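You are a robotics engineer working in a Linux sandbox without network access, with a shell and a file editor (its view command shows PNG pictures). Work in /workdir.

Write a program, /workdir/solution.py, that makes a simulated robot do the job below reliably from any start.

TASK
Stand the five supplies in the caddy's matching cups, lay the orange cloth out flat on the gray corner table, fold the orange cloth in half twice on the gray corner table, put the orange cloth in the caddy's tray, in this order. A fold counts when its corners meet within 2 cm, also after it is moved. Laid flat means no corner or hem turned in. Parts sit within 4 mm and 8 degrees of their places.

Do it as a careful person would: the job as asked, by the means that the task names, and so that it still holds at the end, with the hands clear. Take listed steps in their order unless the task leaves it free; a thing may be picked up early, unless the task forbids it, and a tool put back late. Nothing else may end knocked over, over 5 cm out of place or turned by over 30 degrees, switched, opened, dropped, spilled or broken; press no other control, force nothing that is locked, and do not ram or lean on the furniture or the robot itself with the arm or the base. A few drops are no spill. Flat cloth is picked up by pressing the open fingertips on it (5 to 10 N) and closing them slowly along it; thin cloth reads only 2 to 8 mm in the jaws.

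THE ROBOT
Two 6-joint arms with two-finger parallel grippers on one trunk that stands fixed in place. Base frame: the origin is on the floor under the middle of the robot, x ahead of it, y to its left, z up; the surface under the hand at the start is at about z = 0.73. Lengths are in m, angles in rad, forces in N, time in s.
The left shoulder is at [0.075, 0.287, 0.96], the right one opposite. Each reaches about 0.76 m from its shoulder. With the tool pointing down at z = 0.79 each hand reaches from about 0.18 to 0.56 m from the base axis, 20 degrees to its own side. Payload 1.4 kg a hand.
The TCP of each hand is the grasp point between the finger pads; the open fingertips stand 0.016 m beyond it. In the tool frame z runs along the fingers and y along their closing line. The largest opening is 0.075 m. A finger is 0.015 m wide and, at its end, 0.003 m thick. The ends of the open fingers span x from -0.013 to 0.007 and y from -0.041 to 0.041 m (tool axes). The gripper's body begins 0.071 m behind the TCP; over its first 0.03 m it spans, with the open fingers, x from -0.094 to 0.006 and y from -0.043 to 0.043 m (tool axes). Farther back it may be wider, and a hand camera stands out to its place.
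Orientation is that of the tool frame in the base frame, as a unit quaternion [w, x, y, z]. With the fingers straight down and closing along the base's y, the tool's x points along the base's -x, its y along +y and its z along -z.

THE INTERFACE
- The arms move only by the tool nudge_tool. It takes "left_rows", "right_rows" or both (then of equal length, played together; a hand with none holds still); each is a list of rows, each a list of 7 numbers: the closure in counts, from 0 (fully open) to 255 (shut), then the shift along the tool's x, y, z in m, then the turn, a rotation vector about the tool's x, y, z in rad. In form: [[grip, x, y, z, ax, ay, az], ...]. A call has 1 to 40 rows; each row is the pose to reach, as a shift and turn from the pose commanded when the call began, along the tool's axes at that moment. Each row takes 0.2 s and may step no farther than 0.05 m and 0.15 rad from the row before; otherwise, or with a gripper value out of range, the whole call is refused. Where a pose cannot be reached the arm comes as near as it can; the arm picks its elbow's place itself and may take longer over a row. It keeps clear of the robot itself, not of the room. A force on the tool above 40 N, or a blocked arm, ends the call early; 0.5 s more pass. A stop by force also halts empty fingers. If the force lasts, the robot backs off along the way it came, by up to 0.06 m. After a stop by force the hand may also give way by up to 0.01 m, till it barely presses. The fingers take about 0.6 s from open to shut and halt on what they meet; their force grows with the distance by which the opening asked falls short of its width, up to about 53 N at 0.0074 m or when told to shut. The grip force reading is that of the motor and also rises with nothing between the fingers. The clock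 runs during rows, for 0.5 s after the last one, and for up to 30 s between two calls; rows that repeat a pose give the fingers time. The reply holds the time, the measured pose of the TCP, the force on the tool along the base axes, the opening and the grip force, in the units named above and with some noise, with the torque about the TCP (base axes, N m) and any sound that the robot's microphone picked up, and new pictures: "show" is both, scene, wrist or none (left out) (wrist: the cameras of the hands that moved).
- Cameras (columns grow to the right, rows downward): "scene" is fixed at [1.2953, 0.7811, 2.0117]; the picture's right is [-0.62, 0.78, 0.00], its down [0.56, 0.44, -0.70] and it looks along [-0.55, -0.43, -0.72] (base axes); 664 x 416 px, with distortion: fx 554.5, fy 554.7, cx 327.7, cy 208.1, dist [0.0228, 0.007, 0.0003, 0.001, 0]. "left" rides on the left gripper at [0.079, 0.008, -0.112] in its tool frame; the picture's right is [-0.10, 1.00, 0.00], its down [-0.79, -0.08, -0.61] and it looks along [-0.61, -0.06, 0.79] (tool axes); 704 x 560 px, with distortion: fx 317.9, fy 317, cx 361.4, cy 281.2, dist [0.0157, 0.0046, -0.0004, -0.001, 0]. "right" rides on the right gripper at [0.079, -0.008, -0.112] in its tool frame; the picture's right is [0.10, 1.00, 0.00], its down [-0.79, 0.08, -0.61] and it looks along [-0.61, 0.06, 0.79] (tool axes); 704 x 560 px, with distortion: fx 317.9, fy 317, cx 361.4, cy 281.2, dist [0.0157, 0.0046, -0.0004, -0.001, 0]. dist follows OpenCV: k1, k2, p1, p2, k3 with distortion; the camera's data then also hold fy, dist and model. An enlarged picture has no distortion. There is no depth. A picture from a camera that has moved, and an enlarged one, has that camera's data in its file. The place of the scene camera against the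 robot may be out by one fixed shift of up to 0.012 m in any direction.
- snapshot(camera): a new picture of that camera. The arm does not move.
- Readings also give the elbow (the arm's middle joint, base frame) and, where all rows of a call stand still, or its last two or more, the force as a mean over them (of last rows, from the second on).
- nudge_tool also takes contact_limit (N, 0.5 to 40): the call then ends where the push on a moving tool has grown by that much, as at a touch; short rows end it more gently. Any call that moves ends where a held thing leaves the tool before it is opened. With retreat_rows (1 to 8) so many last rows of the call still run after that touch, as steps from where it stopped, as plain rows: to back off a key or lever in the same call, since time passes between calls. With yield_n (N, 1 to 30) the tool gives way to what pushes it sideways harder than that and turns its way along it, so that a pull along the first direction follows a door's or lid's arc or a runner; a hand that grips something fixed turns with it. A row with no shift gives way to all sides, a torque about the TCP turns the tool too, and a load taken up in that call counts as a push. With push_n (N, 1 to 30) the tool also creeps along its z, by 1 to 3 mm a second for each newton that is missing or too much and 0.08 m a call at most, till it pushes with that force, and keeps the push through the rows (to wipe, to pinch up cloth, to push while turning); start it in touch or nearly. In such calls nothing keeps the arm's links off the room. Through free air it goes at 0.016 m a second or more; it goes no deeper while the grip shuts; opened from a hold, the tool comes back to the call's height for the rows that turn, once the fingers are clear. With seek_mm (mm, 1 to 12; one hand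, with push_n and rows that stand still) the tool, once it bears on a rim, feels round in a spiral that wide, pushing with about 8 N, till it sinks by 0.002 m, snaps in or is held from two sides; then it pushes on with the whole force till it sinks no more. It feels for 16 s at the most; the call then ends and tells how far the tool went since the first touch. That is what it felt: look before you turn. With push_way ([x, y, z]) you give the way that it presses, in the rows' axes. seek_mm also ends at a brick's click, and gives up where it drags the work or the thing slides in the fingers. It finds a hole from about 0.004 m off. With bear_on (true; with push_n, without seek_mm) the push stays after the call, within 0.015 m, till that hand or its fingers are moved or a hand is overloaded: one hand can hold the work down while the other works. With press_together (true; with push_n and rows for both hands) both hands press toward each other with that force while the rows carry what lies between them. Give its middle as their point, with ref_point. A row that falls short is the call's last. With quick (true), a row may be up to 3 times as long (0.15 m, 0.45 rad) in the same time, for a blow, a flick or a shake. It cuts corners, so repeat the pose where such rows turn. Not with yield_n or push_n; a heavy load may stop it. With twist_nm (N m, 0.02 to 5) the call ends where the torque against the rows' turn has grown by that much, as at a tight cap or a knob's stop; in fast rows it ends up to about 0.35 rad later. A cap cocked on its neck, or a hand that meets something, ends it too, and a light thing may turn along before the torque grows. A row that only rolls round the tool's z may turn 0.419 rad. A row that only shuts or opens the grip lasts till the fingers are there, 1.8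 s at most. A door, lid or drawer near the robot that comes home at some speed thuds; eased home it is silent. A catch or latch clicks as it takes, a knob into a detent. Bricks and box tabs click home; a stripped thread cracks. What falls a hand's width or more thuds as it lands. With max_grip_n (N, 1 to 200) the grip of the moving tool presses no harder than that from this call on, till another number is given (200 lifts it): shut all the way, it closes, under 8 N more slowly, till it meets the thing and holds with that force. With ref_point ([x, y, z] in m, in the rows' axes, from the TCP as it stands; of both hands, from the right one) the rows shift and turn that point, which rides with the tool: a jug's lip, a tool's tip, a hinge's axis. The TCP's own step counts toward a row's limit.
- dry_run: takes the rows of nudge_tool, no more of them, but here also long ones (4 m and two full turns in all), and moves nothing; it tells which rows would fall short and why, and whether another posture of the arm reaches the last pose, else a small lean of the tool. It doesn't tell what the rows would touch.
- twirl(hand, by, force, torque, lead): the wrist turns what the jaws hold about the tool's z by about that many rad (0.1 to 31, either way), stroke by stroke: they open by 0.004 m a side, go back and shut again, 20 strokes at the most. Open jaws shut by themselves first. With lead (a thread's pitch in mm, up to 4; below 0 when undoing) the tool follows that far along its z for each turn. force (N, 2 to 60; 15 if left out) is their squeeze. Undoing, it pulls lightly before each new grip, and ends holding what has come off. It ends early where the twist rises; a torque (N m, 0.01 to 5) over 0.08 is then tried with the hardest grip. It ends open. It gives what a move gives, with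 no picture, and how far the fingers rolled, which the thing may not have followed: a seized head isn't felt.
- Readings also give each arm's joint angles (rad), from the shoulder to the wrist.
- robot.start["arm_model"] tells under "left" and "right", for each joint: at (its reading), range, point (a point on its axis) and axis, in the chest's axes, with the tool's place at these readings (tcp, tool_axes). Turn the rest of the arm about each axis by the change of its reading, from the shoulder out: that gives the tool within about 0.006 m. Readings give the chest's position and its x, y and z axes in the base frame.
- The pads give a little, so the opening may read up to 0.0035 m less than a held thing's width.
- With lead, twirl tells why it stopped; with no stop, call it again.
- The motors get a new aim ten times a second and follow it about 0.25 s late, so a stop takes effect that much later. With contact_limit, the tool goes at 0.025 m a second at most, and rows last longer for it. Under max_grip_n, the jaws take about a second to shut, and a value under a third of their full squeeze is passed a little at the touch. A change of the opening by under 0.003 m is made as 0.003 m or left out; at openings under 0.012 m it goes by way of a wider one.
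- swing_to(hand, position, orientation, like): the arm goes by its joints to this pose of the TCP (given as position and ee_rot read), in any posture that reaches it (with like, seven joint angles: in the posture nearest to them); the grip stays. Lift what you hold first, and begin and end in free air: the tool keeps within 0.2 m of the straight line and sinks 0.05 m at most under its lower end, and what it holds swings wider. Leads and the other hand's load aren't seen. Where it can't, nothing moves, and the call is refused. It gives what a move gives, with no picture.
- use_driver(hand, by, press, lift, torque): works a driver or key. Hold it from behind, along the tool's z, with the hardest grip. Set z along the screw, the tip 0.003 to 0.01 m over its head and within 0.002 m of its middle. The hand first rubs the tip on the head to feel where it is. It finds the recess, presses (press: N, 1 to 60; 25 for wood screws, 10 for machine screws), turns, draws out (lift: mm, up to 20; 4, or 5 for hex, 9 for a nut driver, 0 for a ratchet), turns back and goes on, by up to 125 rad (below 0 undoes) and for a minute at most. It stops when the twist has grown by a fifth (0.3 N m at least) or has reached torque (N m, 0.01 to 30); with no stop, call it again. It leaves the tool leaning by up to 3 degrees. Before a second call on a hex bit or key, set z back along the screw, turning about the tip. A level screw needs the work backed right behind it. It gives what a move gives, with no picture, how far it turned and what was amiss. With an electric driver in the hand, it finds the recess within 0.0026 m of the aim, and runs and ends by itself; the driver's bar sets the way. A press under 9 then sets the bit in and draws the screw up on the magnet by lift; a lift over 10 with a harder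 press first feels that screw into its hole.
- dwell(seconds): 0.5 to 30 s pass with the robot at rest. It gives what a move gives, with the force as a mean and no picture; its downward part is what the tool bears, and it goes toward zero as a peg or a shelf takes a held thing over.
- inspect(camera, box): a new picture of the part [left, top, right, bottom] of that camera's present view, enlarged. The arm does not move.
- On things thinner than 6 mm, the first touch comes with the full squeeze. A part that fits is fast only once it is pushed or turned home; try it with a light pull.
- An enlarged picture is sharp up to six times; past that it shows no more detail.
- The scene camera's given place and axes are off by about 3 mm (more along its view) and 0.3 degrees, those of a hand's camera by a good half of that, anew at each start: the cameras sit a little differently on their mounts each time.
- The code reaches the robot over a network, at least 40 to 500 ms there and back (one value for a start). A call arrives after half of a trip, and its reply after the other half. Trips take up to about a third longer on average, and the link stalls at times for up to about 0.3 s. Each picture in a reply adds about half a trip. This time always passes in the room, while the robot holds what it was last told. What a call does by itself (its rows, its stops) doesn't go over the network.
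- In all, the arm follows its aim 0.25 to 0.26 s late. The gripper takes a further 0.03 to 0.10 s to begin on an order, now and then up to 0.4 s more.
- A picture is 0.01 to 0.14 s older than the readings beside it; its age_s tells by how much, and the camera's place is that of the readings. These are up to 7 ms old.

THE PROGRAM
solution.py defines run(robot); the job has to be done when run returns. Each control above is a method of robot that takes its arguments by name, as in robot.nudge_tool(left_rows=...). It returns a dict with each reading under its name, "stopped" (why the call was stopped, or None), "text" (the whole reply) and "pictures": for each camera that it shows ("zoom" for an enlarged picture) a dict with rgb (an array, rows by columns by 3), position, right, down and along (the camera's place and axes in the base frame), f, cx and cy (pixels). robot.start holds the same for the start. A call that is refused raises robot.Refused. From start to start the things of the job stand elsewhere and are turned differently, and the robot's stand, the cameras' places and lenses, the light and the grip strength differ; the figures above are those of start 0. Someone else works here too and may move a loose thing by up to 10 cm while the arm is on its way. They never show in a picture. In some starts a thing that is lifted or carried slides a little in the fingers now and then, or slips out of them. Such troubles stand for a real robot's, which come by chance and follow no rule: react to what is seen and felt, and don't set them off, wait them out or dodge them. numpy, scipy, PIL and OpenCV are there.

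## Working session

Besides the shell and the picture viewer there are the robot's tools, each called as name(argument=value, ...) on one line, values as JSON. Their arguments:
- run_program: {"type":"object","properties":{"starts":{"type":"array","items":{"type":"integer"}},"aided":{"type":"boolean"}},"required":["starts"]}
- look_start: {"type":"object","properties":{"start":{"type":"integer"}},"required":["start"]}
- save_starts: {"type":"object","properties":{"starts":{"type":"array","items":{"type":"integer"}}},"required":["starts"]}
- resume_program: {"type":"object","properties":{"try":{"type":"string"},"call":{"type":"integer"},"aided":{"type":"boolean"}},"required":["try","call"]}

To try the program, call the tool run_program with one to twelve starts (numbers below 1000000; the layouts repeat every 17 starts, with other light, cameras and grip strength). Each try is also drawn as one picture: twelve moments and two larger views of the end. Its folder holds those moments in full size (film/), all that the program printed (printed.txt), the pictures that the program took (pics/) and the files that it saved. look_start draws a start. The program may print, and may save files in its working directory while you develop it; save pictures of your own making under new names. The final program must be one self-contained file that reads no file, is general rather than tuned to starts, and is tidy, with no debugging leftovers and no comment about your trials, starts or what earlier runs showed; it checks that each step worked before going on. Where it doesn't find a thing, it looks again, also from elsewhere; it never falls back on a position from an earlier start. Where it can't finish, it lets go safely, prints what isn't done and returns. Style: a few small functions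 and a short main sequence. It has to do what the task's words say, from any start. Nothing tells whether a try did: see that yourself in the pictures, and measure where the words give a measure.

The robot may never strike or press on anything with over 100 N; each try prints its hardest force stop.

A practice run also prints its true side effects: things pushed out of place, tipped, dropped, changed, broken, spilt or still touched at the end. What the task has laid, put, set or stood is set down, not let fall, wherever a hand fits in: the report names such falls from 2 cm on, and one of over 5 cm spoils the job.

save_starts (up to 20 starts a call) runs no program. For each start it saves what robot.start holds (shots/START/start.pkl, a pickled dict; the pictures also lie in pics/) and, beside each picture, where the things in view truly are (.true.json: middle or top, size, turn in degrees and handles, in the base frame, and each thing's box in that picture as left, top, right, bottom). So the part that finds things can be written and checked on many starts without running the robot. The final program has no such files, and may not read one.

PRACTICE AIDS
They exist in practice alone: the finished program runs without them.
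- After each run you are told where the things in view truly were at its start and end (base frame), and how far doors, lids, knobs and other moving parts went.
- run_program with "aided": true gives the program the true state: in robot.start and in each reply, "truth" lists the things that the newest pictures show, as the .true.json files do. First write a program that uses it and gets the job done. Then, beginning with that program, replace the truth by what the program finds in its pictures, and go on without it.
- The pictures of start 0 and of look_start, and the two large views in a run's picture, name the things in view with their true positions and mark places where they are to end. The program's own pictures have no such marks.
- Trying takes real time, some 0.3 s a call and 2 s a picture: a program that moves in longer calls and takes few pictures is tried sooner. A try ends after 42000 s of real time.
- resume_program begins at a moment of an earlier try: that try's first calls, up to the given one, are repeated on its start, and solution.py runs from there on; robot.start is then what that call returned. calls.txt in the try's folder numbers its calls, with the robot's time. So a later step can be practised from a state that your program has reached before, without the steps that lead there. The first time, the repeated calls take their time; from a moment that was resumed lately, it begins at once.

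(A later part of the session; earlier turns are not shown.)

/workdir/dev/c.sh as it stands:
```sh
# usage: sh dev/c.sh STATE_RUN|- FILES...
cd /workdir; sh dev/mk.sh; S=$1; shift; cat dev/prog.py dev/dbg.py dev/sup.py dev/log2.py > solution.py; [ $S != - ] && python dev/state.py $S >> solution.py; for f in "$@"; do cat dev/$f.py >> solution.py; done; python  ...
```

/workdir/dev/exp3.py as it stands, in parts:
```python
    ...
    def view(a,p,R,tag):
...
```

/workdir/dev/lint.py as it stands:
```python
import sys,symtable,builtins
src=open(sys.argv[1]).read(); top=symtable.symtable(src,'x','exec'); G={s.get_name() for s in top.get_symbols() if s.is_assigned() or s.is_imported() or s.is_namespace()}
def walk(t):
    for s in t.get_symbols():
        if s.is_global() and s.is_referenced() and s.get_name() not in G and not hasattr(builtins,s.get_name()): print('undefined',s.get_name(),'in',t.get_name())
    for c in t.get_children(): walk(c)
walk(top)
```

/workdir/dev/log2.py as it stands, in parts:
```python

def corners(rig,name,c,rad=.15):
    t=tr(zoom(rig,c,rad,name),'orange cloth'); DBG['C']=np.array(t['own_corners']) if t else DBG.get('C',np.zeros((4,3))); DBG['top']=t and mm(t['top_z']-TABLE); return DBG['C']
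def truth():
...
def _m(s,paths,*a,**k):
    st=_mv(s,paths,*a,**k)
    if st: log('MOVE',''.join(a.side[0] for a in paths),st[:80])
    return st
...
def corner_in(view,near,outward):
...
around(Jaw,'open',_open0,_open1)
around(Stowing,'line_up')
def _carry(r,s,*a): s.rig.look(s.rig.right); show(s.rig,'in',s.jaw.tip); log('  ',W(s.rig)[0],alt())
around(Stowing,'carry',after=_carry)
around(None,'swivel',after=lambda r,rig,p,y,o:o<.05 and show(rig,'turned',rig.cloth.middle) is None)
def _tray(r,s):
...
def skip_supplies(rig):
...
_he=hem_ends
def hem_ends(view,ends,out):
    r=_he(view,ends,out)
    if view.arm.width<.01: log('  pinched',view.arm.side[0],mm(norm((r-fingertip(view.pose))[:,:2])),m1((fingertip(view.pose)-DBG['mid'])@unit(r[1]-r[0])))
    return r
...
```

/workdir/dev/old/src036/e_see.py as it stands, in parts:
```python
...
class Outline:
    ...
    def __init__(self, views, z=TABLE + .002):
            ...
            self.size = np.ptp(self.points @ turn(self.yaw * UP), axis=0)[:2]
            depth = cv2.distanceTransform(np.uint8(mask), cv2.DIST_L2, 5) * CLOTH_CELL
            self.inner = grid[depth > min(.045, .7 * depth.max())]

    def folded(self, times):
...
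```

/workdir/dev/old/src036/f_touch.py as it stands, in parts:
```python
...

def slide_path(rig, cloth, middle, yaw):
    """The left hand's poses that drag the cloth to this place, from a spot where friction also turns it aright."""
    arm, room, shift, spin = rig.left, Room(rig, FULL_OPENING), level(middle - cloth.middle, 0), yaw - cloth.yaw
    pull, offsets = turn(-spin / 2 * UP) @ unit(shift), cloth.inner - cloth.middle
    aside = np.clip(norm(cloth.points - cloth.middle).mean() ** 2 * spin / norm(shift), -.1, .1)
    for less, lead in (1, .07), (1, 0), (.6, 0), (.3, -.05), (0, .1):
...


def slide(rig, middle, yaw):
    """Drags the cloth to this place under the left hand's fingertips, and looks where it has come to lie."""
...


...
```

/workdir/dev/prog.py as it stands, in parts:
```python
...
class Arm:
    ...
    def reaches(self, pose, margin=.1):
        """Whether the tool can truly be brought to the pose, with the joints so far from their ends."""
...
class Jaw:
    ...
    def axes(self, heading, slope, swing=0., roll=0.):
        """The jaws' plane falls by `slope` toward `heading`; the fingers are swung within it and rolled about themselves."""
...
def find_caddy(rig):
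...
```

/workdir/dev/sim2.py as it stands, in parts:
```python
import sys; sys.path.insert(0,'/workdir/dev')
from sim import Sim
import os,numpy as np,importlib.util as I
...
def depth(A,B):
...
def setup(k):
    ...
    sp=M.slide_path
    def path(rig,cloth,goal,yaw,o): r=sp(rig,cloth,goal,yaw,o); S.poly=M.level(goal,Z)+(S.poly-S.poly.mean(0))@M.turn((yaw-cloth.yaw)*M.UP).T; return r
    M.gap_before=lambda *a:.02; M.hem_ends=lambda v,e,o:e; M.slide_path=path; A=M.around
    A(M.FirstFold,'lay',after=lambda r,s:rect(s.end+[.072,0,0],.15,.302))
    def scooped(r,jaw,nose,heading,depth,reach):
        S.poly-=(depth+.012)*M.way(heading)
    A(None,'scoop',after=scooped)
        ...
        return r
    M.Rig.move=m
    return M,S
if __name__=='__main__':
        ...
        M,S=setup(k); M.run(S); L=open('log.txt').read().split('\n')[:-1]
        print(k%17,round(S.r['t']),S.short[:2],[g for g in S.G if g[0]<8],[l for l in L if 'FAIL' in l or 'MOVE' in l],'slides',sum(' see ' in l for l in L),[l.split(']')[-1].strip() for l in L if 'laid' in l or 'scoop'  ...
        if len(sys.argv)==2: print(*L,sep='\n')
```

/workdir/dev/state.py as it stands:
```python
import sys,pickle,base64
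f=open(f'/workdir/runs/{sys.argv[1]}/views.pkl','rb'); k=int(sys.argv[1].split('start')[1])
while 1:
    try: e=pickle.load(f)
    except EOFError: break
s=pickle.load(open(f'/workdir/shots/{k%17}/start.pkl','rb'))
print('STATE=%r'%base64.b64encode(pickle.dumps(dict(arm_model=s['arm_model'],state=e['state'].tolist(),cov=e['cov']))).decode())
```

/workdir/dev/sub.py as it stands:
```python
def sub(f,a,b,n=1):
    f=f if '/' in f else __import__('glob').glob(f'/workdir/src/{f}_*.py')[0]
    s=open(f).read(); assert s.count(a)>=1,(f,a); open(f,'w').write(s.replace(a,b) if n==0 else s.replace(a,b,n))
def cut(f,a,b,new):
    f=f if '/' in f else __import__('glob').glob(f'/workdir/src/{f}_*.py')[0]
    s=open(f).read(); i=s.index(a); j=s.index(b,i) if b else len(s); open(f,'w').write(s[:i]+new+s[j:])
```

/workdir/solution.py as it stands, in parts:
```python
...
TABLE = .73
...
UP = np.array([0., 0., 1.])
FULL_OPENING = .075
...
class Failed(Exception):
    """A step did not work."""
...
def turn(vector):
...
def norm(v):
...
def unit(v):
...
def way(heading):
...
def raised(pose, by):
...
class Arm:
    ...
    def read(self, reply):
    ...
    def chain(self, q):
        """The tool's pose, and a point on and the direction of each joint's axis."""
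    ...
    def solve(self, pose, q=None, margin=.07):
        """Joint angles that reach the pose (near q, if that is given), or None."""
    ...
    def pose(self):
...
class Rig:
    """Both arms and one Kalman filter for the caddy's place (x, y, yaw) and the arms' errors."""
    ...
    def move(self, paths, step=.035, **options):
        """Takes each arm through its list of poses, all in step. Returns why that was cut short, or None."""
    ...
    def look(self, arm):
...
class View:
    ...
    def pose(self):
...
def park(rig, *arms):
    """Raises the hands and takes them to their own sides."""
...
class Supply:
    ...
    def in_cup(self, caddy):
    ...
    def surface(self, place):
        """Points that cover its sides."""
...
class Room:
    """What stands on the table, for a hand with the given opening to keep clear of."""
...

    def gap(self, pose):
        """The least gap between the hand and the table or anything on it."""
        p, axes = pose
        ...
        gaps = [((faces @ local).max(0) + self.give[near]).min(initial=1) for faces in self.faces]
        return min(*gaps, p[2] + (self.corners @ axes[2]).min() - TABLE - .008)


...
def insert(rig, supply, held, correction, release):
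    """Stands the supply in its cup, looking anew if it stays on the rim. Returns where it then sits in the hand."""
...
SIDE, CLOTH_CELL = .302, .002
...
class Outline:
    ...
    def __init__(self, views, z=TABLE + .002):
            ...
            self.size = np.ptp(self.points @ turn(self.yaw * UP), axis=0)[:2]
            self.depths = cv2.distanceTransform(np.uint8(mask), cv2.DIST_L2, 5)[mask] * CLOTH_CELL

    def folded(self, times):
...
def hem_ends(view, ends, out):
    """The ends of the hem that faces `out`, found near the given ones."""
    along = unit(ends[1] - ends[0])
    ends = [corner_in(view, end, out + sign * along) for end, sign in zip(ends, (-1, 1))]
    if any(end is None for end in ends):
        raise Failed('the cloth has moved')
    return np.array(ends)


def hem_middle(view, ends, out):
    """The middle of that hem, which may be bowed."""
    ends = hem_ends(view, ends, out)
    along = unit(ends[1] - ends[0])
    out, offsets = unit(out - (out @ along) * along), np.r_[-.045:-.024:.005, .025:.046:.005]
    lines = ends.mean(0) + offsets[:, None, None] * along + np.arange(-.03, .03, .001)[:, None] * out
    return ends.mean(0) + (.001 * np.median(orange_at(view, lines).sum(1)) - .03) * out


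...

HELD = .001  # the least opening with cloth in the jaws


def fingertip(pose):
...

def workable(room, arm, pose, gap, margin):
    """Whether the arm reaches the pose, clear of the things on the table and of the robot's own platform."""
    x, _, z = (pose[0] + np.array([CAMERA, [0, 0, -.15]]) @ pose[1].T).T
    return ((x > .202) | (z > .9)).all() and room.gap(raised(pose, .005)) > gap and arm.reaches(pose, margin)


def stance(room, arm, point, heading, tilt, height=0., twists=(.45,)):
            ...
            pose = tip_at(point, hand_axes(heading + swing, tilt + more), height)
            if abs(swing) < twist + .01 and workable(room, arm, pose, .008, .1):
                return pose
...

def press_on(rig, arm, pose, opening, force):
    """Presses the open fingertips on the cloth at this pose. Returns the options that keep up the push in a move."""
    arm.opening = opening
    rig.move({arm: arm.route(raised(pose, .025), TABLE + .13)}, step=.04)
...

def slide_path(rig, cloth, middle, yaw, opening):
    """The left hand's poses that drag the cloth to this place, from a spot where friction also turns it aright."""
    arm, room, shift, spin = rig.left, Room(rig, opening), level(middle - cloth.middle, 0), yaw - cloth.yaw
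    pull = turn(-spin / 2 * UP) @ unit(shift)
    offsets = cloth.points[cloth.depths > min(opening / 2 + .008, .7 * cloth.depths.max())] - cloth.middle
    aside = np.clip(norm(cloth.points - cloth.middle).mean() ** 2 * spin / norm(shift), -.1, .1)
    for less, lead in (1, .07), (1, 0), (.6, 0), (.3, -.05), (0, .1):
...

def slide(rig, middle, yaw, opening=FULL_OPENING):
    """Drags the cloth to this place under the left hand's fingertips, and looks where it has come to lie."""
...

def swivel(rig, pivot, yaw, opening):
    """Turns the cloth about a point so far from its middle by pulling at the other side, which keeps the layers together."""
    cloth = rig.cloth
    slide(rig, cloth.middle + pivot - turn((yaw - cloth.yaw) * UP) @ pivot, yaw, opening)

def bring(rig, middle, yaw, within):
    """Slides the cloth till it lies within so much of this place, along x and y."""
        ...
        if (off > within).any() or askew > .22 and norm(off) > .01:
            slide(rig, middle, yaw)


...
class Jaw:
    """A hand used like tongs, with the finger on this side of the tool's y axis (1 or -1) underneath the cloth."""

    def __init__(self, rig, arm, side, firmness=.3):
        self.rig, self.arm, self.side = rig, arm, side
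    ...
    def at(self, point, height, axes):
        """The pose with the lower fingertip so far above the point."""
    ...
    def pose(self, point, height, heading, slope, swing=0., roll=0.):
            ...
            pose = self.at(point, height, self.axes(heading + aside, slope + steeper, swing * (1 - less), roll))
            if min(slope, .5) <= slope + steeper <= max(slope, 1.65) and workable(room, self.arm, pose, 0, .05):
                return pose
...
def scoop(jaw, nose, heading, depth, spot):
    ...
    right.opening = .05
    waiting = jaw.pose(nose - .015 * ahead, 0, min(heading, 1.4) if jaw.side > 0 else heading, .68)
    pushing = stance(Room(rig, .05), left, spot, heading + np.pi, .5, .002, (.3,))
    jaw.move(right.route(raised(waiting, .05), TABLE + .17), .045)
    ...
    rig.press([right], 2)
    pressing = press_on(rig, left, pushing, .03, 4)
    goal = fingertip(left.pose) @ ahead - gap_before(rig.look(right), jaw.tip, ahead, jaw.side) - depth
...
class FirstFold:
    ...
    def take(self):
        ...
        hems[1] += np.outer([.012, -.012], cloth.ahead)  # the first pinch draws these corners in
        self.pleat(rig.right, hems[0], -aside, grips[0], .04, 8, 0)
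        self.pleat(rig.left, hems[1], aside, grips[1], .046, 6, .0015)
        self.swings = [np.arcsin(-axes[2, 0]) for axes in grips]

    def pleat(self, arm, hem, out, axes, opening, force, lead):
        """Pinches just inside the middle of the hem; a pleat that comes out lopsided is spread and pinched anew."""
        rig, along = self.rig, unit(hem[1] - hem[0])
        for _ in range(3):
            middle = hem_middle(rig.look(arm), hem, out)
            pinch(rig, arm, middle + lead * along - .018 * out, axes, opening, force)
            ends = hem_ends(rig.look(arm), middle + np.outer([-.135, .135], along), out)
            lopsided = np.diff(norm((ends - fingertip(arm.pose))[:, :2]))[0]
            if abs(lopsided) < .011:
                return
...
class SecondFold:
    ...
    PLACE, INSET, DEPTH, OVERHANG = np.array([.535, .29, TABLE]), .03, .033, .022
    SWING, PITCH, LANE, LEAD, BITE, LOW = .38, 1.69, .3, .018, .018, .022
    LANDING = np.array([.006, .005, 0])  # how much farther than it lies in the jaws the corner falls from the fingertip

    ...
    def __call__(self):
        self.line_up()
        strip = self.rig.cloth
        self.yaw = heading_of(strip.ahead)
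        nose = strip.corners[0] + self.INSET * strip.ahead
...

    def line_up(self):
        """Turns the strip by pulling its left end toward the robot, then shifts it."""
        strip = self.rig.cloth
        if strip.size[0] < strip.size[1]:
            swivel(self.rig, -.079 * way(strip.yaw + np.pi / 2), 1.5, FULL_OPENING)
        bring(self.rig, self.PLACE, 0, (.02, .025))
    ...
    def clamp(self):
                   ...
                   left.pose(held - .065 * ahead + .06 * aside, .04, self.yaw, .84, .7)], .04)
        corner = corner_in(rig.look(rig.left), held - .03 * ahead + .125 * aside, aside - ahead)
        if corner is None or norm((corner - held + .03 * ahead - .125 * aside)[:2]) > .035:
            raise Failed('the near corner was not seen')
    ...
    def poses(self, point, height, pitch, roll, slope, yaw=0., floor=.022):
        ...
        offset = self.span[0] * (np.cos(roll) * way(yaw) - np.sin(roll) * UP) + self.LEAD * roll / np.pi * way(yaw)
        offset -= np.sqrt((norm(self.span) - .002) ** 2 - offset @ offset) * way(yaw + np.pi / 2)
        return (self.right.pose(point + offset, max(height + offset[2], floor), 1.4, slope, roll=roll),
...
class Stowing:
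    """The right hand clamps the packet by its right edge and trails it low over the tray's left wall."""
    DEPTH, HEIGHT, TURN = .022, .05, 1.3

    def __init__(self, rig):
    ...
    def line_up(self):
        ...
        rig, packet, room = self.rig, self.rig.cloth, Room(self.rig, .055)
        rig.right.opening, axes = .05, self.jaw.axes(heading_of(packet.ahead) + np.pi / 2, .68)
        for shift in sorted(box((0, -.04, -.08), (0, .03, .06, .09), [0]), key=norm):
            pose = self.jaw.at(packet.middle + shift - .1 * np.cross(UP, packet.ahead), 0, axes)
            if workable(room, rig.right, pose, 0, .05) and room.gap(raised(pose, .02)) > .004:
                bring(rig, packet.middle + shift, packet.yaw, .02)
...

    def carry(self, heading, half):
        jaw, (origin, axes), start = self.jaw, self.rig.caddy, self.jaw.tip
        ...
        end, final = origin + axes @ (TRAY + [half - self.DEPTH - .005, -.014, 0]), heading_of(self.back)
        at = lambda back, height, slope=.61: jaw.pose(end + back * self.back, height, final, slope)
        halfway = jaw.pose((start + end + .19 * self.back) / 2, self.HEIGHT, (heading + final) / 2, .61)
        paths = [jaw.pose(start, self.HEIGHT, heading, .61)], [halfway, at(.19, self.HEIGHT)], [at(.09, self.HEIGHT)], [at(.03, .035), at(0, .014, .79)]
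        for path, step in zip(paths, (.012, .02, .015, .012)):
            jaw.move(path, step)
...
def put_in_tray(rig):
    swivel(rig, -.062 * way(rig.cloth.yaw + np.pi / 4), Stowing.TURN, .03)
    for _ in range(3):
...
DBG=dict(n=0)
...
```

```bash
cd /workdir && cat > /tmp/e4.py <<'E'
import sys; sys.path.insert(0,'/workdir/dev')
from sub import *
sub('f','HELD = .001  # the least opening with cloth in the jaws\n','HELD, PRESSING = .001, .03  # the least opening with cloth in the jaws, and the opening for pressing on it\n')
sub('f','def press_on(rig, arm, pose, opening, force):','def press_on(rig, arm, pose, force):'); sub('f','''Returns the options that keep up the push in a move."""
    arm.opening = opening''','''Returns the options that keep up the push in a move."""
    arm.opening = PRESSING''')
sub('f','def slide_path(rig, cloth, middle, yaw, opening):','def slide_path(rig, cloth, middle, yaw):'); sub('f','Room(rig, opening), level','Room(rig, PRESSING), level')
sub('f','''    pull = turn(-spin / 2 * UP) @ unit(shift)
    offsets = cloth.points[cloth.depths > min(opening / 2 + .008, .7 * cloth.depths.max())] - cloth.middle
''','''    pull, offsets = turn(-spin / 2 * UP) @ unit(shift), cloth.inner - cloth.middle
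''')
sub('e','''            self.depths = cv2.distanceTransform(np.uint8(mask), cv2.DIST_L2, 5)[mask] * CLOTH_CELL
''','''            depth = cv2.distanceTransform(np.uint8(mask), cv2.DIST_L2, 5) * CLOTH_CELL
            self.inner = grid[depth > .04] if depth.max() > .04 else grid[depth > .7 * depth.max()]
''')
sub('e','grid[depth > .04] if depth.max() > .04 else grid[depth > .7 * depth.max()]','grid[depth > min(.042, .7 * depth.max())]')
sub('f','def slide(rig, middle, yaw, opening=FULL_OPENING):','def slide(rig, middle, yaw):')
sub('f','''middle, yaw, opening)
    pressing = press_on(rig, arm, path[0], opening, 5)''','''middle, yaw)
    pressing = press_on(rig, arm, path[0], 5)''')
sub('f','def swivel(rig, pivot, yaw, opening):','def swivel(rig, pivot, yaw):'); sub('f','@ pivot, yaw, opening)','@ pivot, yaw)')
sub('f','press_on(rig, left, pushing, .03, 4)','press_on(rig, left, pushing, 4)')
sub('f','else heading, .68)','else heading, jaw.SLOPE)')
sub('f','''underneath the cloth."""
''','''underneath the cloth."""
    SLOPE = .45
''')
sub('g','1.5, FULL_OPENING)','1.5)'); sub('g','Stowing.TURN, .03)','Stowing.TURN)'); sub('g','np.pi / 2, .68)','np.pi / 2, Jaw.SLOPE)')
sub('g','''        corner = corner_in(rig.look(rig.left), held - .03 * ahead + .125 * aside, aside - ahead)
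        if corner is None or norm((corner - held + .03 * ahead - .125 * aside)[:2]) > .035:''','''        corner = corner_in(rig.look(rig.left), held - .045 * ahead + .11 * aside, aside - ahead)
        if corner is None:''')
sub('g','LOW = .38, 1.69, .3, .018, .018, .022','LOW, TAUT = .38, 1.69, .3, .018, .01, .025, .005')
sub('g','norm(self.span) - .002','norm(self.span) + self.TAUT')
sub('g','np.array([.006, .005, 0])','np.array([.004, .005, 0])')
sub('g','.04, 8, 0)','.04, 8)'); sub('g','.046, 6, .0015)','.046, 6)'); sub('g','opening, force, lead):','opening, force):')
sub('g','''        rig, along = self.rig, unit(hem[1] - hem[0])
''','''        rig, along, lead = self.rig, unit(hem[1] - hem[0]), .0005
''')
sub('g','''            ends = hem_ends(rig.look(arm), middle + np.outer([-.135, .135], along), out)
            lopsided = np.diff(norm((ends - fingertip(arm.pose))[:, :2]))[0]
''','''            ends = hem_ends(rig.look(arm), middle + np.outer([-.135, .135], along), out)
            lopsided = 0 if ends is None else np.diff(norm((ends - fingertip(arm.pose))[:, :2]))[0]
''')
sub('e','''found near the given ones."""''','''found near the given ones; or None."""''')
sub('e','''    if any(end is None for end in ends):
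        raise Failed('the cloth has moved')
    return np.array(ends)
''','''    return None if any(end is None for end in ends) else np.array(ends)
''')
sub('e','''    ends = hem_ends(view, ends, out)
''','''    ends = hem_ends(view, ends, out)
    if ends is None:
        raise Failed('the cloth has moved')
''')
L='/workdir/dev/log2.py'
sub(L,"    if view.arm.width<.01: log(","    if r is None: log('  no hem ends',view.arm.side)\n    elif view.arm.width<.01: log(")
sub(L,"lambda r,rig,p,y,o:o<.05 and","lambda r,rig,p,y:y<1.4 and")
sub(L,"    if st: log('MOVE'","    if st and (st!='fell short' or sys._getframe(1).f_code.co_name!='slide'): log('MOVE'"); sub(L,"\ndef corners(","import sys\ndef corners(")
sub('/workdir/dev/sim2.py','yaw,o): r=sp(rig,cloth,goal,yaw,o)','yaw): r=sp(rig,cloth,goal,yaw)')
sub('/workdir/dev/sim2.py','M.hem_ends=lambda v,e,o:e','M.hem_ends=lambda v,e,o:e if v.arm.width<.01 else M._he(v,e,o)')
sub('/workdir/dev/sim2.py','S.poly-=(depth+.012)*M.way(heading)','S.poly-=(depth+.022)*M.way(heading)')
E
python /tmp/e4.py; cat > dev/exp29.py <<'E'
stand_supplies=skip_supplies; DBG['cap']=520
_v=START//17
Jaw.SLOPE,SecondFold.BITE=((.45,.004),(.45,.01),(.45,.016),(.68,.008))[_v%4]; Stowing.DEPTH=SecondFold.BITE; SecondFold.TAUT=(.002,.006,.01)[_v%3]
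E
sh dev/c.sh - exp29; python dev/sim2.py 0 18 36 72 90 108 144 162 180 | grep -v Done; echo "Jaw.SLOPE=.45" >> solution.py; python dev/sim2.py 3 7 11 12 13 16 | grep -v Done
```

```text
undefined STATE in resumed
0 268 [] [] [] slides 7 ['r4 r4', '', '']    2.0 
1 268 [] [] [] slides 7 ['r4 r4', '', '']    2.0 
2 271 [] [] [] slides 7 ['r4 r4', '', '']    2.0 
4 266 [] [] [] slides 7 ['r4 r8 r12 r12 r8', '', '']    2.0 
5 267 [] [] [] slides 7 ['r4 r4', '', '']    2.0 
6 284 [] [] [] slides 8 ['r4 r8 r12 r12 r8', '', '']    2.0 
8 267 [] [] [] slides 7 ['r4 r4', '', '']    2.0 
9 267 [] [] [] slides 7 ['r4 r4', '', '']    2.0 
10 268 [] [] [] slides 7 ['r4 r4', '', '']    2.0 
3 270 [] [] [] slides 7 ['r4 r4', '', '']    2.0 
7 265 [] [] [] slides 7 ['r4 r4', '', '']    2.0 
11 270 [] [] [] slides 7 ['r4 r4', '', '']    2.0 r6 r11 r11
12 267 [] [] [] slides 7 ['r4 r4', '', '']    2.0 
13 271 [] [] [] slides 7 ['r4 r4', '', '']    2.0 
16 268 [] [] [] slides 7 ['r4 r4', '', '']    2.0 
```

```bash
cd /workdir && python - <<'E'
import re
s=open('dev/sim2.py').read()
s=s.replace("    M.Rig.move=m\n","""    M.Rig.move=m; S.S=[]; pl=M.Rig.play
    def play(rig,tracks,*a,**kw):
        if all(s.done for s in rig.supplies):
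            P=np.concatenate([s.surface(s.in_cup(rig.caddy)) for s in rig.supplies])
            for arm,track in tracks.items():
                room=M.Room(rig,arm.opening)
                for p,ax in track:
                    if M.norm(P-p).min()<.4:
                        loc=np.c_[(P-p)@ax,np.ones(len(P))].T; g=[(f@loc).max(0).min() for f in room.faces]; q=arm.solve((p,ax),margin=0); fa=1
                        if q is not None:
                            pts=arm.chain(q)[1]; fa=min(M.norm(P-x).min() for x in np.r_[np.linspace(pts[2],pts[3],8),np.linspace(pts[3],pts[4],4)])-.05
                        S.S.append((round(1e3*min(*g,fa)),int(np.argmin([*g,fa])),arm.side[0],round(S.r['t'])))
        return pl(rig,tracks,*a,**kw)
    M.Rig.play=play
""").replace("L[-4][4:],flush","L[-4][4:],'supplies',sorted({x[3]:x for x in sorted(S.S)[::-1] if x[0]<25}.values())[:5],flush")
open('dev/sim2.py','w').write(s)
E
sh dev/c.sh - exp29;  echo "Jaw.SLOPE=.45" >> solution.py; (python dev/sim2.py 0 1 2 3 4 5 6 7 8 | grep -v Done) & (python dev/sim2.py 9 10 11 12 13 14 15 16 | grep -v Done); wait
```

```text
undefined STATE in resumed
9 267 [] [] [] slides 7 ['r4 r4', '', '']    2.0  supplies [(10, 4, 'r', 245), (17, 5, 'r', 168), (18, 5, 'r', 172), (19, 5, 'r', 127), (20, 5, 'r', 128)]
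10 267 [] [] [] slides 7 ['r4 r4', '', '']    2.0  supplies [(24, 5, 'r', 248)]
11 270 [] [] [] slides 7 ['r4 r4', '', '']    2.0 r6 r11 r11 supplies [(17, 5, 'r', 251), (22, 4, 'r', 253), (22, 5, 'r', 248)]
12 267 [] [] [] slides 7 ['r4 r4', '', '']    2.0  supplies []
13 271 [] [] [] slides 7 ['r4 r4', '', '']    2.0  supplies []
14 267 [] [] [] slides 7 ['r4 r4', '', '']    2.0 r6 r6 supplies [(24, 5, 'r', 248)]
15 268 [] [] [] slides 7 ['r4 r4', '', '']    2.0  supplies [(24, 5, 'r', 248)]
16 268 [] [] [] slides 7 ['r4 r4', '', '']    2.0  supplies [(24, 5, 'r', 249)]
0 268 [] [] [] slides 7 ['r4 r4', '', '']    2.0  supplies [(24, 5, 'r', 248)]
1 267 [] [] [] slides 7 ['r4 r4', '', '']    2.0  supplies []
2 270 [] [] [] slides 7 ['r4 r4', '', '']    2.0  supplies [(5, 5, 'r', 247)]
3 270 [] [] [] slides 7 ['r4 r4', '', '']    2.0  supplies [(4, 5, 'r', 248)]
4 266 [] [] [] slides 7 ['r4 r8 r12 r12 r8', '', '']    2.0  supplies [(3, 5, 'r', 170), (3, 5, 'r', 172), (6, 5, 'r', 173), (10, 5, 'r', 174), (11, 5, 'r', 167)]
5 267 [] [] [] slides 7 ['r4 r4', '', '']    2.0  supplies []
6 283 [] [] [] slides 8 ['r4 r8 r12 r12 r8', '', '']    2.0  supplies [(24, 5, 'r', 264)]
7 265 [] [] [] slides 7 ['r4 r4', '', '']    2.0  supplies [(12, 4, 'r', 243), (12, 5, 'r', 167), (12, 5, 'r', 170), (18, 5, 'r', 125), (18, 5, 'r', 126)]
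8 267 [] [] [] slides 7 ['r4 r4', '', '']    2.0  supplies [(24, 5, 'r', 247)]
```

```bash
cd /workdir && cat > /tmp/e5.py <<'E'
import sys; sys.path.insert(0,'/workdir/dev')
from sub import *
sub('c','''    def gap(self, pose):
        """The least gap between the hand and the table or anything on it."""''','''    def gap(self, pose, floor=TABLE + .008):
        """The least gap between the hand and anything on the table, or the given floor."""''')
sub('c','.min() - TABLE - .008)','.min() - floor)')
sub('f','def workable(room, arm, pose, gap, margin):','def workable(room, arm, pose, margin):')
sub('f','room.gap(raised(pose, .005)) > gap and','room.gap(pose, TABLE - .007) > .01 and')
sub('f','workable(room, arm, pose, .008, .1)','workable(room, arm, pose, .1)'); sub('f','workable(room, self.arm, pose, 0, .05)','workable(room, self.arm, pose, .05)')
sub('g','workable(room, rig.right, pose, 0, .05) and room.gap(raised(pose, .02)) > .004','workable(room, rig.right, pose, .05)')
E
python /tmp/e5.py; sh dev/c.sh - exp29;  echo "Jaw.SLOPE=.45" >> solution.py; (python dev/sim2.py 0 1 2 3 4 5 6 7 8 | grep -v Done) & (python dev/sim2.py 9 10 11 12 13 14 15 16 | grep -v Done); wait; grep -v "OK\|see\|pinched" /tmp/sim_start4/log.txt | cut -c1-140
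```

```text
undefined STATE in resumed
9 284 [] [] [] slides 8 ['r4 r4', '', '']    2.0  supplies [(9, 4, 'r', 262), (17, 5, 'r', 168), (18, 5, 'r', 172), (19, 5, 'r', 127), (20, 5, 'r', 128)]
10 267 [] [] [] slides 7 ['r4 r4', '', '']    2.0  supplies [(24, 5, 'r', 248)]
11 270 [] [] [] slides 7 ['r4 r4', '', '']    2.0 r6 r11 r11 supplies [(17, 5, 'r', 251), (22, 4, 'r', 253), (22, 5, 'r', 248)]
12 267 [] [] [] slides 7 ['r4 r4', '', '']    2.0  supplies []
13 271 [] [] [] slides 7 ['r4 r4', '', '']    2.0  supplies []
14 267 [] [] [] slides 7 ['r4 r4', '', '']    2.0 r6 r6 supplies [(24, 5, 'r', 248)]
15 268 [] [] [] slides 7 ['r4 r4', '', '']    2.0  supplies [(24, 5, 'r', 248)]
16 268 [] [] [] slides 7 ['r4 r4', '', '']    2.0  supplies [(24, 5, 'r', 249)]
0 268 [] [] [] slides 7 ['r4 r4', '', '']    2.0  supplies [(24, 5, 'r', 248)]
1 267 [] [] [] slides 7 ['r4 r4', '', '']    2.0  supplies []
2 270 [] [] [] slides 7 ['r4 r4', '', '']    2.0 r6 supplies [(17, 4, 'r', 247)]
3 270 [] [] [] slides 7 ['r4 r4', '', '']    2.0 r18 supplies [(-3, 5, 'r', 248)]
4 284 [('right', [0.483, 0.169, 0.784], 172), ('right', [0.484, 0.171, 0.786], 172)] [] [] slides 8 ['r4 r8 r12 r12 r8', '', '']    2.0  supplies [(11, 5, 'r', 167), (13, 5, 'r', 170), (13, 6, 'r', 144), (14, 6, 'r', 140), (14, 6, 'r', 141)]
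5 267 [] [] [] slides 7 ['r4 r4', '', '']    2.0  supplies []
Stopped: the cloth does not lie in the tray
Not done: put in tray
6 344 [] [] ['234 FAILED in scoop the cloth is out of reach', '269 FAILED in scoop the cloth is out of reach', '305 FAILED in scoop the cloth is out of reach', '333 FAILED in put_in_tray the cloth does not lie in the tray'] slides 11 ['r4 r8 r12 r12 r8', 'r11', '234 FAILED in scoop the cloth is out of reach', '269 FAILED in scoop the cloth is out of reach', '305 FAILED in scoop the cloth is out of reach'] SET FREE [2.0,2.0] supplies []
7 283 [] [] [] slides 8 ['r4 r4', '', '']    2.0  supplies [(11, 4, 'r', 261), (14, 5, 'r', 170), (15, 5, 'r', 167), (18, 5, 'r', 125), (18, 5, 'r', 126)]
8 267 [] [] [] slides 7 ['r4 r4', '', '']    2.0  supplies [(24, 5, 'r', 247)]
48  took [2.0,2.0] [300,300]
57  laid [2.0,2.0] r4 r8 r12 r12 r8
58  held [[0,-302],[0,-302]]
144  scoop 2.0 tip [-1,-11,12] moved [[0,0],[0,0],[0,0],[0,0]] 
158  traced tip [418,316,9] 0 A [[-34,23,-7],[-35,-127,-7]]
162  clamped [2.0,2.0] yaw -0 flap [33,23] span [-8,-117,24] A [[-39,23,-24],[-38,-127,-24]] 
167   aim far [489,323] go [136,-6] h 100 T [[175,22,-98],[-5,22,-98]] ci [[2,0],[-1,0],[1,-1],[-2,0],[1,-11],None,[1,0],[-1,0]] [2.0,2.0] 
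170   aim far [489,323] go [30,0] h 50 T [[68,28,-48],[-112,28,-48]] ci [[-1,0]] [2.0,2.0] 
178   aim far [489,323] go [0,1] h 25 T [[38,28,-23],[-142,28,-23]] ci [[-1,1]] [22.0,2.0] r10
178   opening h 25 B [[-142,-127],[38,-127]] T [[38,28,-23],[-142,28,-23]]
180   opened [[-142,28,2],[-142,-127,2],[38,-127,2],[38,28,2]]
185 fold2 =237/237 [[-90,78,2],[-90,-78,2],[90,-78,2],[90,78,2]] top 0
209 turned =215/215 [[-96,-48,2],[58,-91,2],[96,48,2],[-58,91,2]] top 0
256  scoop 2.0 tip [-2,-12,12] moved [[0,0],[0,0],[0,0],[0,0]] 
269 in =215/215 [[-96,-48,2],[58,-91,2],[96,48,2],[-58,91,2]] top 0
269    2.0 
275 tray =215/215 [[43,99,2],[-95,52,2],[-43,-99,2],[95,-52,2]] top 0
275  K [0,0,2]
```

```bash
cd /workdir && cat > /tmp/e6.py <<'E'
import sys; sys.path.insert(0,'/workdir/dev')
from sub import *
cut('g','        at = lambda back, height, slope=.61','        for path, step in zip(paths',"""        at = lambda back, height, slope: jaw.pose(end + back * self.back, height, final, slope)
        halfway = jaw.pose((start + end + .19 * self.back) / 2, self.HEIGHT, (heading + final) / 2, .75)
        paths = ([jaw.pose(start, self.HEIGHT, heading, .65)], [halfway, at(.19, self.HEIGHT, .85)], [at(.09, self.HEIGHT, .9)],
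                 [at(.03, .035, 1), at(0, .014, 1.05)])
""")
E
python /tmp/e6.py; sh dev/c.sh - exp29;  echo "Jaw.SLOPE=.45" >> solution.py; cat >> solution.py <<'E'
around(None,'stance',lambda room,arm,p,h,t,*a:t==.5 and log('stance',mm(p),h))
E
python dev/sim2.py 6 | tail -28 | cut -c1-150 | head -14;  python dev/sim2.py 2 3 11 14 9 7| grep -v Done
```

```text
undefined STATE in resumed
143  scoop 2.0 tip [-1,-11,12] moved [[0,0],[0,0],[0,0],[0,0]] r11
157  traced tip [418,317,9] 0 A [[-34,23,-7],[-34,-127,-7]]
161  clamped [2.0,2.0] yaw -1 flap [33,23] span [-7,-116,23] A [[-38,22,-24],[-36,-128,-24]] 
166   aim far [489,323] go [136,-6] h 100 T [[175,22,-98],[-5,22,-98]] ci [[2,0],[-1,-1],[0,-1],[-2,0],[1,-13],None,[1,1],[-1,0]] [2.0,2.0] 
169   aim far [489,323] go [30,0] h 50 T [[68,28,-48],[-112,28,-48]] ci [[-1,0]] [2.0,2.0] 
176   aim far [489,323] go [0,1] h 25 T [[38,28,-23],[-142,28,-23]] ci [[-1,1]] [22.0,2.0] 
176   opening h 25 B [[-142,-127],[38,-127]] T [[38,28,-23],[-142,28,-23]]
179   opened [[-142,28,2],[-142,-127,2],[38,-127,2],[38,28,2]]
184 fold2 =237/237 [[-90,78,2],[-90,-78,2],[90,-78,2],[90,78,2]] top 0
187 see [146,160] a24 [419,240] 0 [2] =215/215
187 OK fold_again
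208 see [162,147] a24 [345,251] -15 [2] =215/215
208 turned =215/215 [[-96,-48,2],[58,-91,2],[96,48,2],[-58,91,2]] top 0
232 see [162,147] a23 [346,341] -15 [2] =215/215
2 270 [] [] [] slides 7 ['r4 r4', '', '']    2.0  supplies [(10, 5, 'r', 247)]
3 270 [] [] [] slides 7 ['r4 r4', '', '']    2.0 r11 r6 supplies [(6, 4, 'r', 248)]
11 270 [] [] [] slides 7 ['r4 r4', '', '']    2.0 r6 r11 r11 supplies [(22, 4, 'r', 253), (24, 5, 'r', 248)]
14 267 [] [] [] slides 7 ['r4 r4', '', '']    2.0 r6 supplies []
9 284 [] [] [] slides 8 ['r4 r4', '', '']    2.0  supplies [(9, 4, 'r', 262), (17, 5, 'r', 168), (18, 5, 'r', 172), (19, 5, 'r', 127), (20, 5, 'r', 128)]
7 283 [] [] [] slides 8 ['r4 r4', '', '']    2.0  supplies [(11, 4, 'r', 261), (14, 5, 'r', 170), (15, 5, 'r', 167), (18, 5, 'r', 125), (18, 5, 'r', 126)]
```

```bash
cd /workdir && grep -A12 turned /tmp/sim_start6/log.txt | cut -c1-150; cat > /tmp/t.py <<'E'
import sys; sys.path.insert(0,'/workdir/dev')
from sim2 import *
for k in 4,6,7,9:
    M,S=setup(k); rig=M.Rig(S); M.find_caddy(rig); M.skip_supplies(rig); J=M.Jaw(rig,rig.right,-1); rig.right.opening=.05; room=M.Room(rig,.055)
    for p in (.33,.16),(.35,.16),(.35,.2),(.33,.2),(.33,.24),(.35,.24),(.31,.18):
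        print(k,p,[[ (round(1e3*room.gap(q,.6)),rig.right.reaches(q,.05)*1) for q in [J.at(np.array([*p,0]),0,J.axes(h,s))]][0] for h in (1.15,1.3,1.45) for s in(.45,.6,.75)])
E
python /tmp/t.py
```

```text
208 turned =215/215 [[-96,-48,2],[58,-91,2],[96,48,2],[-58,91,2]] top 0
232 see [162,147] a23 [346,341] -15 [2] =215/215
234 stance [355,375,732] 4.44447855796135
234 FAILED in stance the cloth is out of reach
234 SET FREE [2.0,2.0]
261 see [162,147] a24 [346,341] -16 [2] =215/215
269 stance [355,375,732] 4.44447855796135
269 FAILED in stance the cloth is out of reach
269 SET FREE [2.0,2.0]
297 see [162,147] a24 [346,341] -16 [2] =215/215
305 stance [355,375,732] 4.450566581109255
305 FAILED in stance the cloth is out of reach
305 SET FREE [2.0,2.0]
4 (0.33, 0.16) [(8, 1), (17, 1), (22, 1), (9, 1), (18, 1), (26, 1), (8, 1), (24, 1), (32, 1)]
4 (0.35, 0.16) [(7, 1), (12, 1), (19, 1), (8, 1), (15, 1), (22, 1), (8, 1), (20, 1), (29, 1)]
4 (0.35, 0.2) [(8, 1), (24, 1), (38, 1), (8, 1), (23, 1), (38, 1), (8, 1), (26, 1), (38, 1)]
4 (0.33, 0.2) [(8, 1), (23, 1), (37, 1), (8, 1), (24, 1), (37, 1), (10, 1), (26, 1), (42, 1)]
4 (0.33, 0.24) [(24, 1), (41, 1), (53, 1), (23, 1), (42, 1), (56, 1), (25, 1), (47, 1), (69, 1)]
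4 (0.35, 0.24) [(21, 1), (38, 1), (49, 1), (21, 1), (38, 1), (56, 1), (23, 1), (43, 1), (43, 1)]
4 (0.31, 0.18) [(9, 1), (24, 1), (38, 1), (8, 1), (24, 1), (38, 1), (8, 1), (24, 1), (37, 1)]
6 (0.33, 0.16) [(-1, 1), (3, 1), (13, 1), (2, 1), (7, 1), (19, 1), (3, 1), (8, 1), (21, 1)]
6 (0.35, 0.16) [(2, 1), (7, 1), (18, 1), (5, 1), (10, 1), (23, 1), (5, 1), (11, 1), (22, 1)]
6 (0.35, 0.2) [(10, 1), (24, 1), (39, 1), (8, 1), (23, 1), (37, 1), (8, 1), (23, 1), (38, 1)]
6 (0.33, 0.2) [(9, 1), (25, 1), (38, 1), (9, 1), (24, 1), (37, 1), (8, 1), (23, 1), (37, 1)]
6 (0.33, 0.24) [(11, 1), (31, 1), (50, 1), (16, 1), (38, 1), (59, 1), (18, 1), (41, 1), (62, 1)]
6 (0.35, 0.24) [(14, 1), (35, 1), (55, 1), (18, 1), (41, 1), (63, 1), (19, 1), (42, 1), (64, 1)]
6 (0.31, 0.18) [(4, 1), (9, 1), (21, 1), (8, 1), (17, 1), (29, 1), (9, 1), (22, 1), (32, 1)]
7 (0.33, 0.16) [(8, 1), (23, 1), (28, 1), (8, 1), (10, 1), (10, 1), (-11, 1), (-11, 1), (-4, 1)]
7 (0.35, 0.16) [(8, 1), (10, 1), (10, 1), (-9, 1), (-9, 1), (-5, 1), (-29, 1), (-24, 1), (-13, 1)]
7 (0.35, 0.2) [(15, 1), (26, 1), (26, 1), (2, 1), (2, 1), (9, 1), (-25, 1), (-14, 1), (14, 1)]
7 (0.33, 0.2) [(15, 1), (33, 1), (45, 1), (20, 1), (21, 1), (21, 1), (-6, 1), (-2, 1), (13, 1)]
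7 (0.33, 0.24) [(31, 1), (54, 1), (63, 1), (32, 1), (34, 1), (70, 1), (3, 1), (27, 1), (91, 1)]
7 (0.35, 0.24) [(31, 1), (43, 1), (44, 1), (13, 1), (15, 1), (37, 1), (-8, 1), (17, 1), (51, 1)]
7 (0.31, 0.18) [(10, 1), (24, 1), (38, 1), (9, 1), (30, 1), (35, 1), (12, 1), (12, 1), (15, 1)]
9 (0.33, 0.16) [(9, 1), (23, 1), (32, 1), (8, 1), (13, 1), (13, 1), (-10, 1), (-10, 1), (-3, 1)]
9 (0.35, 0.16) [(8, 1), (13, 1), (13, 1), (-7, 1), (-7, 1), (-4, 1), (-30, 1), (-23, 1), (-7, 1)]
9 (0.35, 0.2) [(19, 1), (30, 1), (30, 1), (4, 1), (4, 1), (12, 1), (-24, 1), (-11, 1), (20, 1)]
9 (0.33, 0.2) [(19, 1), (38, 1), (48, 1), (23, 1), (23, 1), (23, 1), (-5, 1), (2, 1), (19, 1)]
9 (0.33, 0.24) [(35, 1), (66, 1), (144, 1), (38, 1), (58, 1), (144, 1), (40, 1), (140, 1), (144, 1)]
9 (0.35, 0.24) [(35, 1), (47, 1), (72, 1), (17, 1), (28, 1), (87, 1), (-2, 1), (43, 1), (99, 1)]
9 (0.31, 0.18) [(15, 1), (29, 1), (41, 1), (13, 1), (35, 1), (37, 1), (13, 1), (13, 1), (17, 1)]
```

```bash
cd /workdir && cat > /tmp/e7.py <<'E'
import sys; sys.path.insert(0,'/workdir/dev')
from sub import *
cut('g','''    def line_up(self):
        """Shifts the packet''','    def carry','')
sub('g','''        self.line_up()
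        packet = self.rig.cloth
''','''        bring(self.rig, self.PLACE, self.YAW, .03)
        park(self.rig, self.rig.left)
        packet = self.rig.cloth
''')
sub('g','''    DEPTH, HEIGHT, TURN = .022, .05, 1.3
''','''    PLACE, YAW, DEPTH, HEIGHT = np.array([.375, .285, TABLE]), -.42, .01, .05
''')
sub('g','-.062 * way(rig.cloth.yaw + np.pi / 4), Stowing.TURN)','-.068 * way(rig.cloth.yaw + .2), Stowing.YAW + np.pi / 2)')
sub('f','.5, .002, (.3,))','.5, .002, (.3, .75))')
sub('/workdir/dev/log2.py',"around(Stowing,'line_up')\n",'')
E
python /tmp/e7.py; sh dev/c.sh - exp29;  echo "Jaw.SLOPE=.45" >> solution.py; (python dev/sim2.py 0 2 3 4 6 | grep -v Done) & (python dev/sim2.py 7 9 11 13 16 | grep -v Done); wait;  grep -A3 -B1 turned /tmp/sim_start6/log.txt | cut -c1-150
```

```text
undefined STATE in resumed
0 267 [] [] [] slides 7 ['r4 r4', '', '']    2.0  supplies []
2 269 [] [] [] slides 7 ['r4 r4', '', '']    2.0  supplies [(12, 5, 'r', 246)]
3 270 [] [] [] slides 7 ['r4 r4', '', '']    2.0 r6 supplies [(9, 5, 'r', 247)]
4 265 [('right', [0.483, 0.169, 0.784], 172), ('right', [0.484, 0.171, 0.786], 172)] [] [] slides 7 ['r4 r8 r12 r12 r8', '', '']    2.0  supplies [(11, 5, 'r', 167), (13, 5, 'r', 170), (13, 6, 'r', 144), (14, 6, 'r', 140), (14, 6, 'r', 141)]
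6 265 [] [] [] slides 7 ['r4 r8 r12 r12 r8', 'r11', 'r4']    2.0  supplies []
7 265 [] [] [] slides 7 ['r4 r4', '', '']    2.0  supplies [(12, 4, 'r', 243), (14, 5, 'r', 170), (15, 5, 'r', 167), (18, 5, 'r', 125), (18, 5, 'r', 126)]
9 267 [] [] [] slides 7 ['r4 r4', '', '']    2.0  supplies [(10, 4, 'r', 244), (17, 5, 'r', 168), (18, 5, 'r', 172), (19, 5, 'r', 127), (20, 5, 'r', 128)]
11 269 [] [] [] slides 7 ['r4 r4', '', '']    2.0 r6 r11 r11 supplies [(22, 4, 'r', 252)]
13 271 [] [] [] slides 7 ['r4 r4', '', '']    2.0  supplies []
16 268 [] [] [] slides 7 ['r4 r4', '', '']    2.0  supplies []
207 see [162,147] a24 [368,293] -24 [2] =215/215
207 turned =215/215 [[-103,-34,2],[43,-99,2],[103,34,2],[-43,99,2]] top 0
236  scoop 2.0 tip [-2,-12,12] moved [[0,0],[0,0],[0,0],[0,0]] r4
250 in =215/215 [[-103,-34,2],[43,-99,2],[103,34,2],[-43,99,2]] top 0
250    2.0 
```

```bash
cd /workdir && ls src dev | head -100 && wc -l src/* && cat dev/c.sh && cat dev/exp29.py
```

```text
dev:
b.sh
base17.py
base18.py
base19.py
base20.py
base21.py
base22.py
base23.py
base24.py
bld.sh
c.sh
cal.pkl
core.py
dbg.py
exp1.py
exp10.py
exp11.py
exp12.py
exp13.py
exp14.py
exp15.py
exp16.py
exp17.py
exp18.py
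exp19.py
exp2.py
exp20.py
exp21.py
exp22.py
exp23.py
exp24.py
exp25.py
exp26.py
exp27.py
exp28.py
exp29.py
exp3.py
exp4.py
exp5.py
exp6.py
exp7.py
exp8.py
exp9.py
fit3.pkl
free3.pkl
g1.py
hv.py
lib0.py
lint.py
load.py
log2.py
m1.py
m10.py
m11.py
m12.py
m2.py
m3.py
m4.py
m5.py
m6.py
m7.py
m8.py
m9.py
mk.sh
mock.py
old
ortho.py
prog.py
s1.png
s2.png
sheet.py
sim.py
sim2.py
state.py
sub.py
sup.py
t1.py
t2.py
u1.py
u2.py
u3.py
u4.py
u5.py
u6.py
u7.py
u8.py
u9.py
v1.py
v2.py
v3.py
v4.py
v5.py
w1.py
w2.py
w3.py
w4.py
w5.py
x1.py
x10.py
  570 src/a_base.py
  162 src/b_find.py
  109 src/c_plan.py
  239 src/d_supplies.py
   95 src/e_see.py
  189 src/f_touch.py
  280 src/g_fold.py
   26 src/h_main.py
 1670 total
# usage: sh dev/c.sh STATE_RUN|- FILES...
cd /workdir; sh dev/mk.sh; S=$1; shift; cat dev/prog.py dev/dbg.py dev/sup.py dev/log2.py > solution.py; [ $S != - ] && python dev/state.py $S >> solution.py; for f in "$@"; do cat dev/$f.py >> solution.py; done; python dev/lint.py solution.py
stand_supplies=skip_supplies; DBG['cap']=520
_v=START//17
Jaw.SLOPE,SecondFold.BITE=((.45,.004),(.45,.01),(.45,.016),(.68,.008))[_v%4]; Stowing.DEPTH=SecondFold.BITE; SecondFold.TAUT=(.002,.006,.01)[_v%3]
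```

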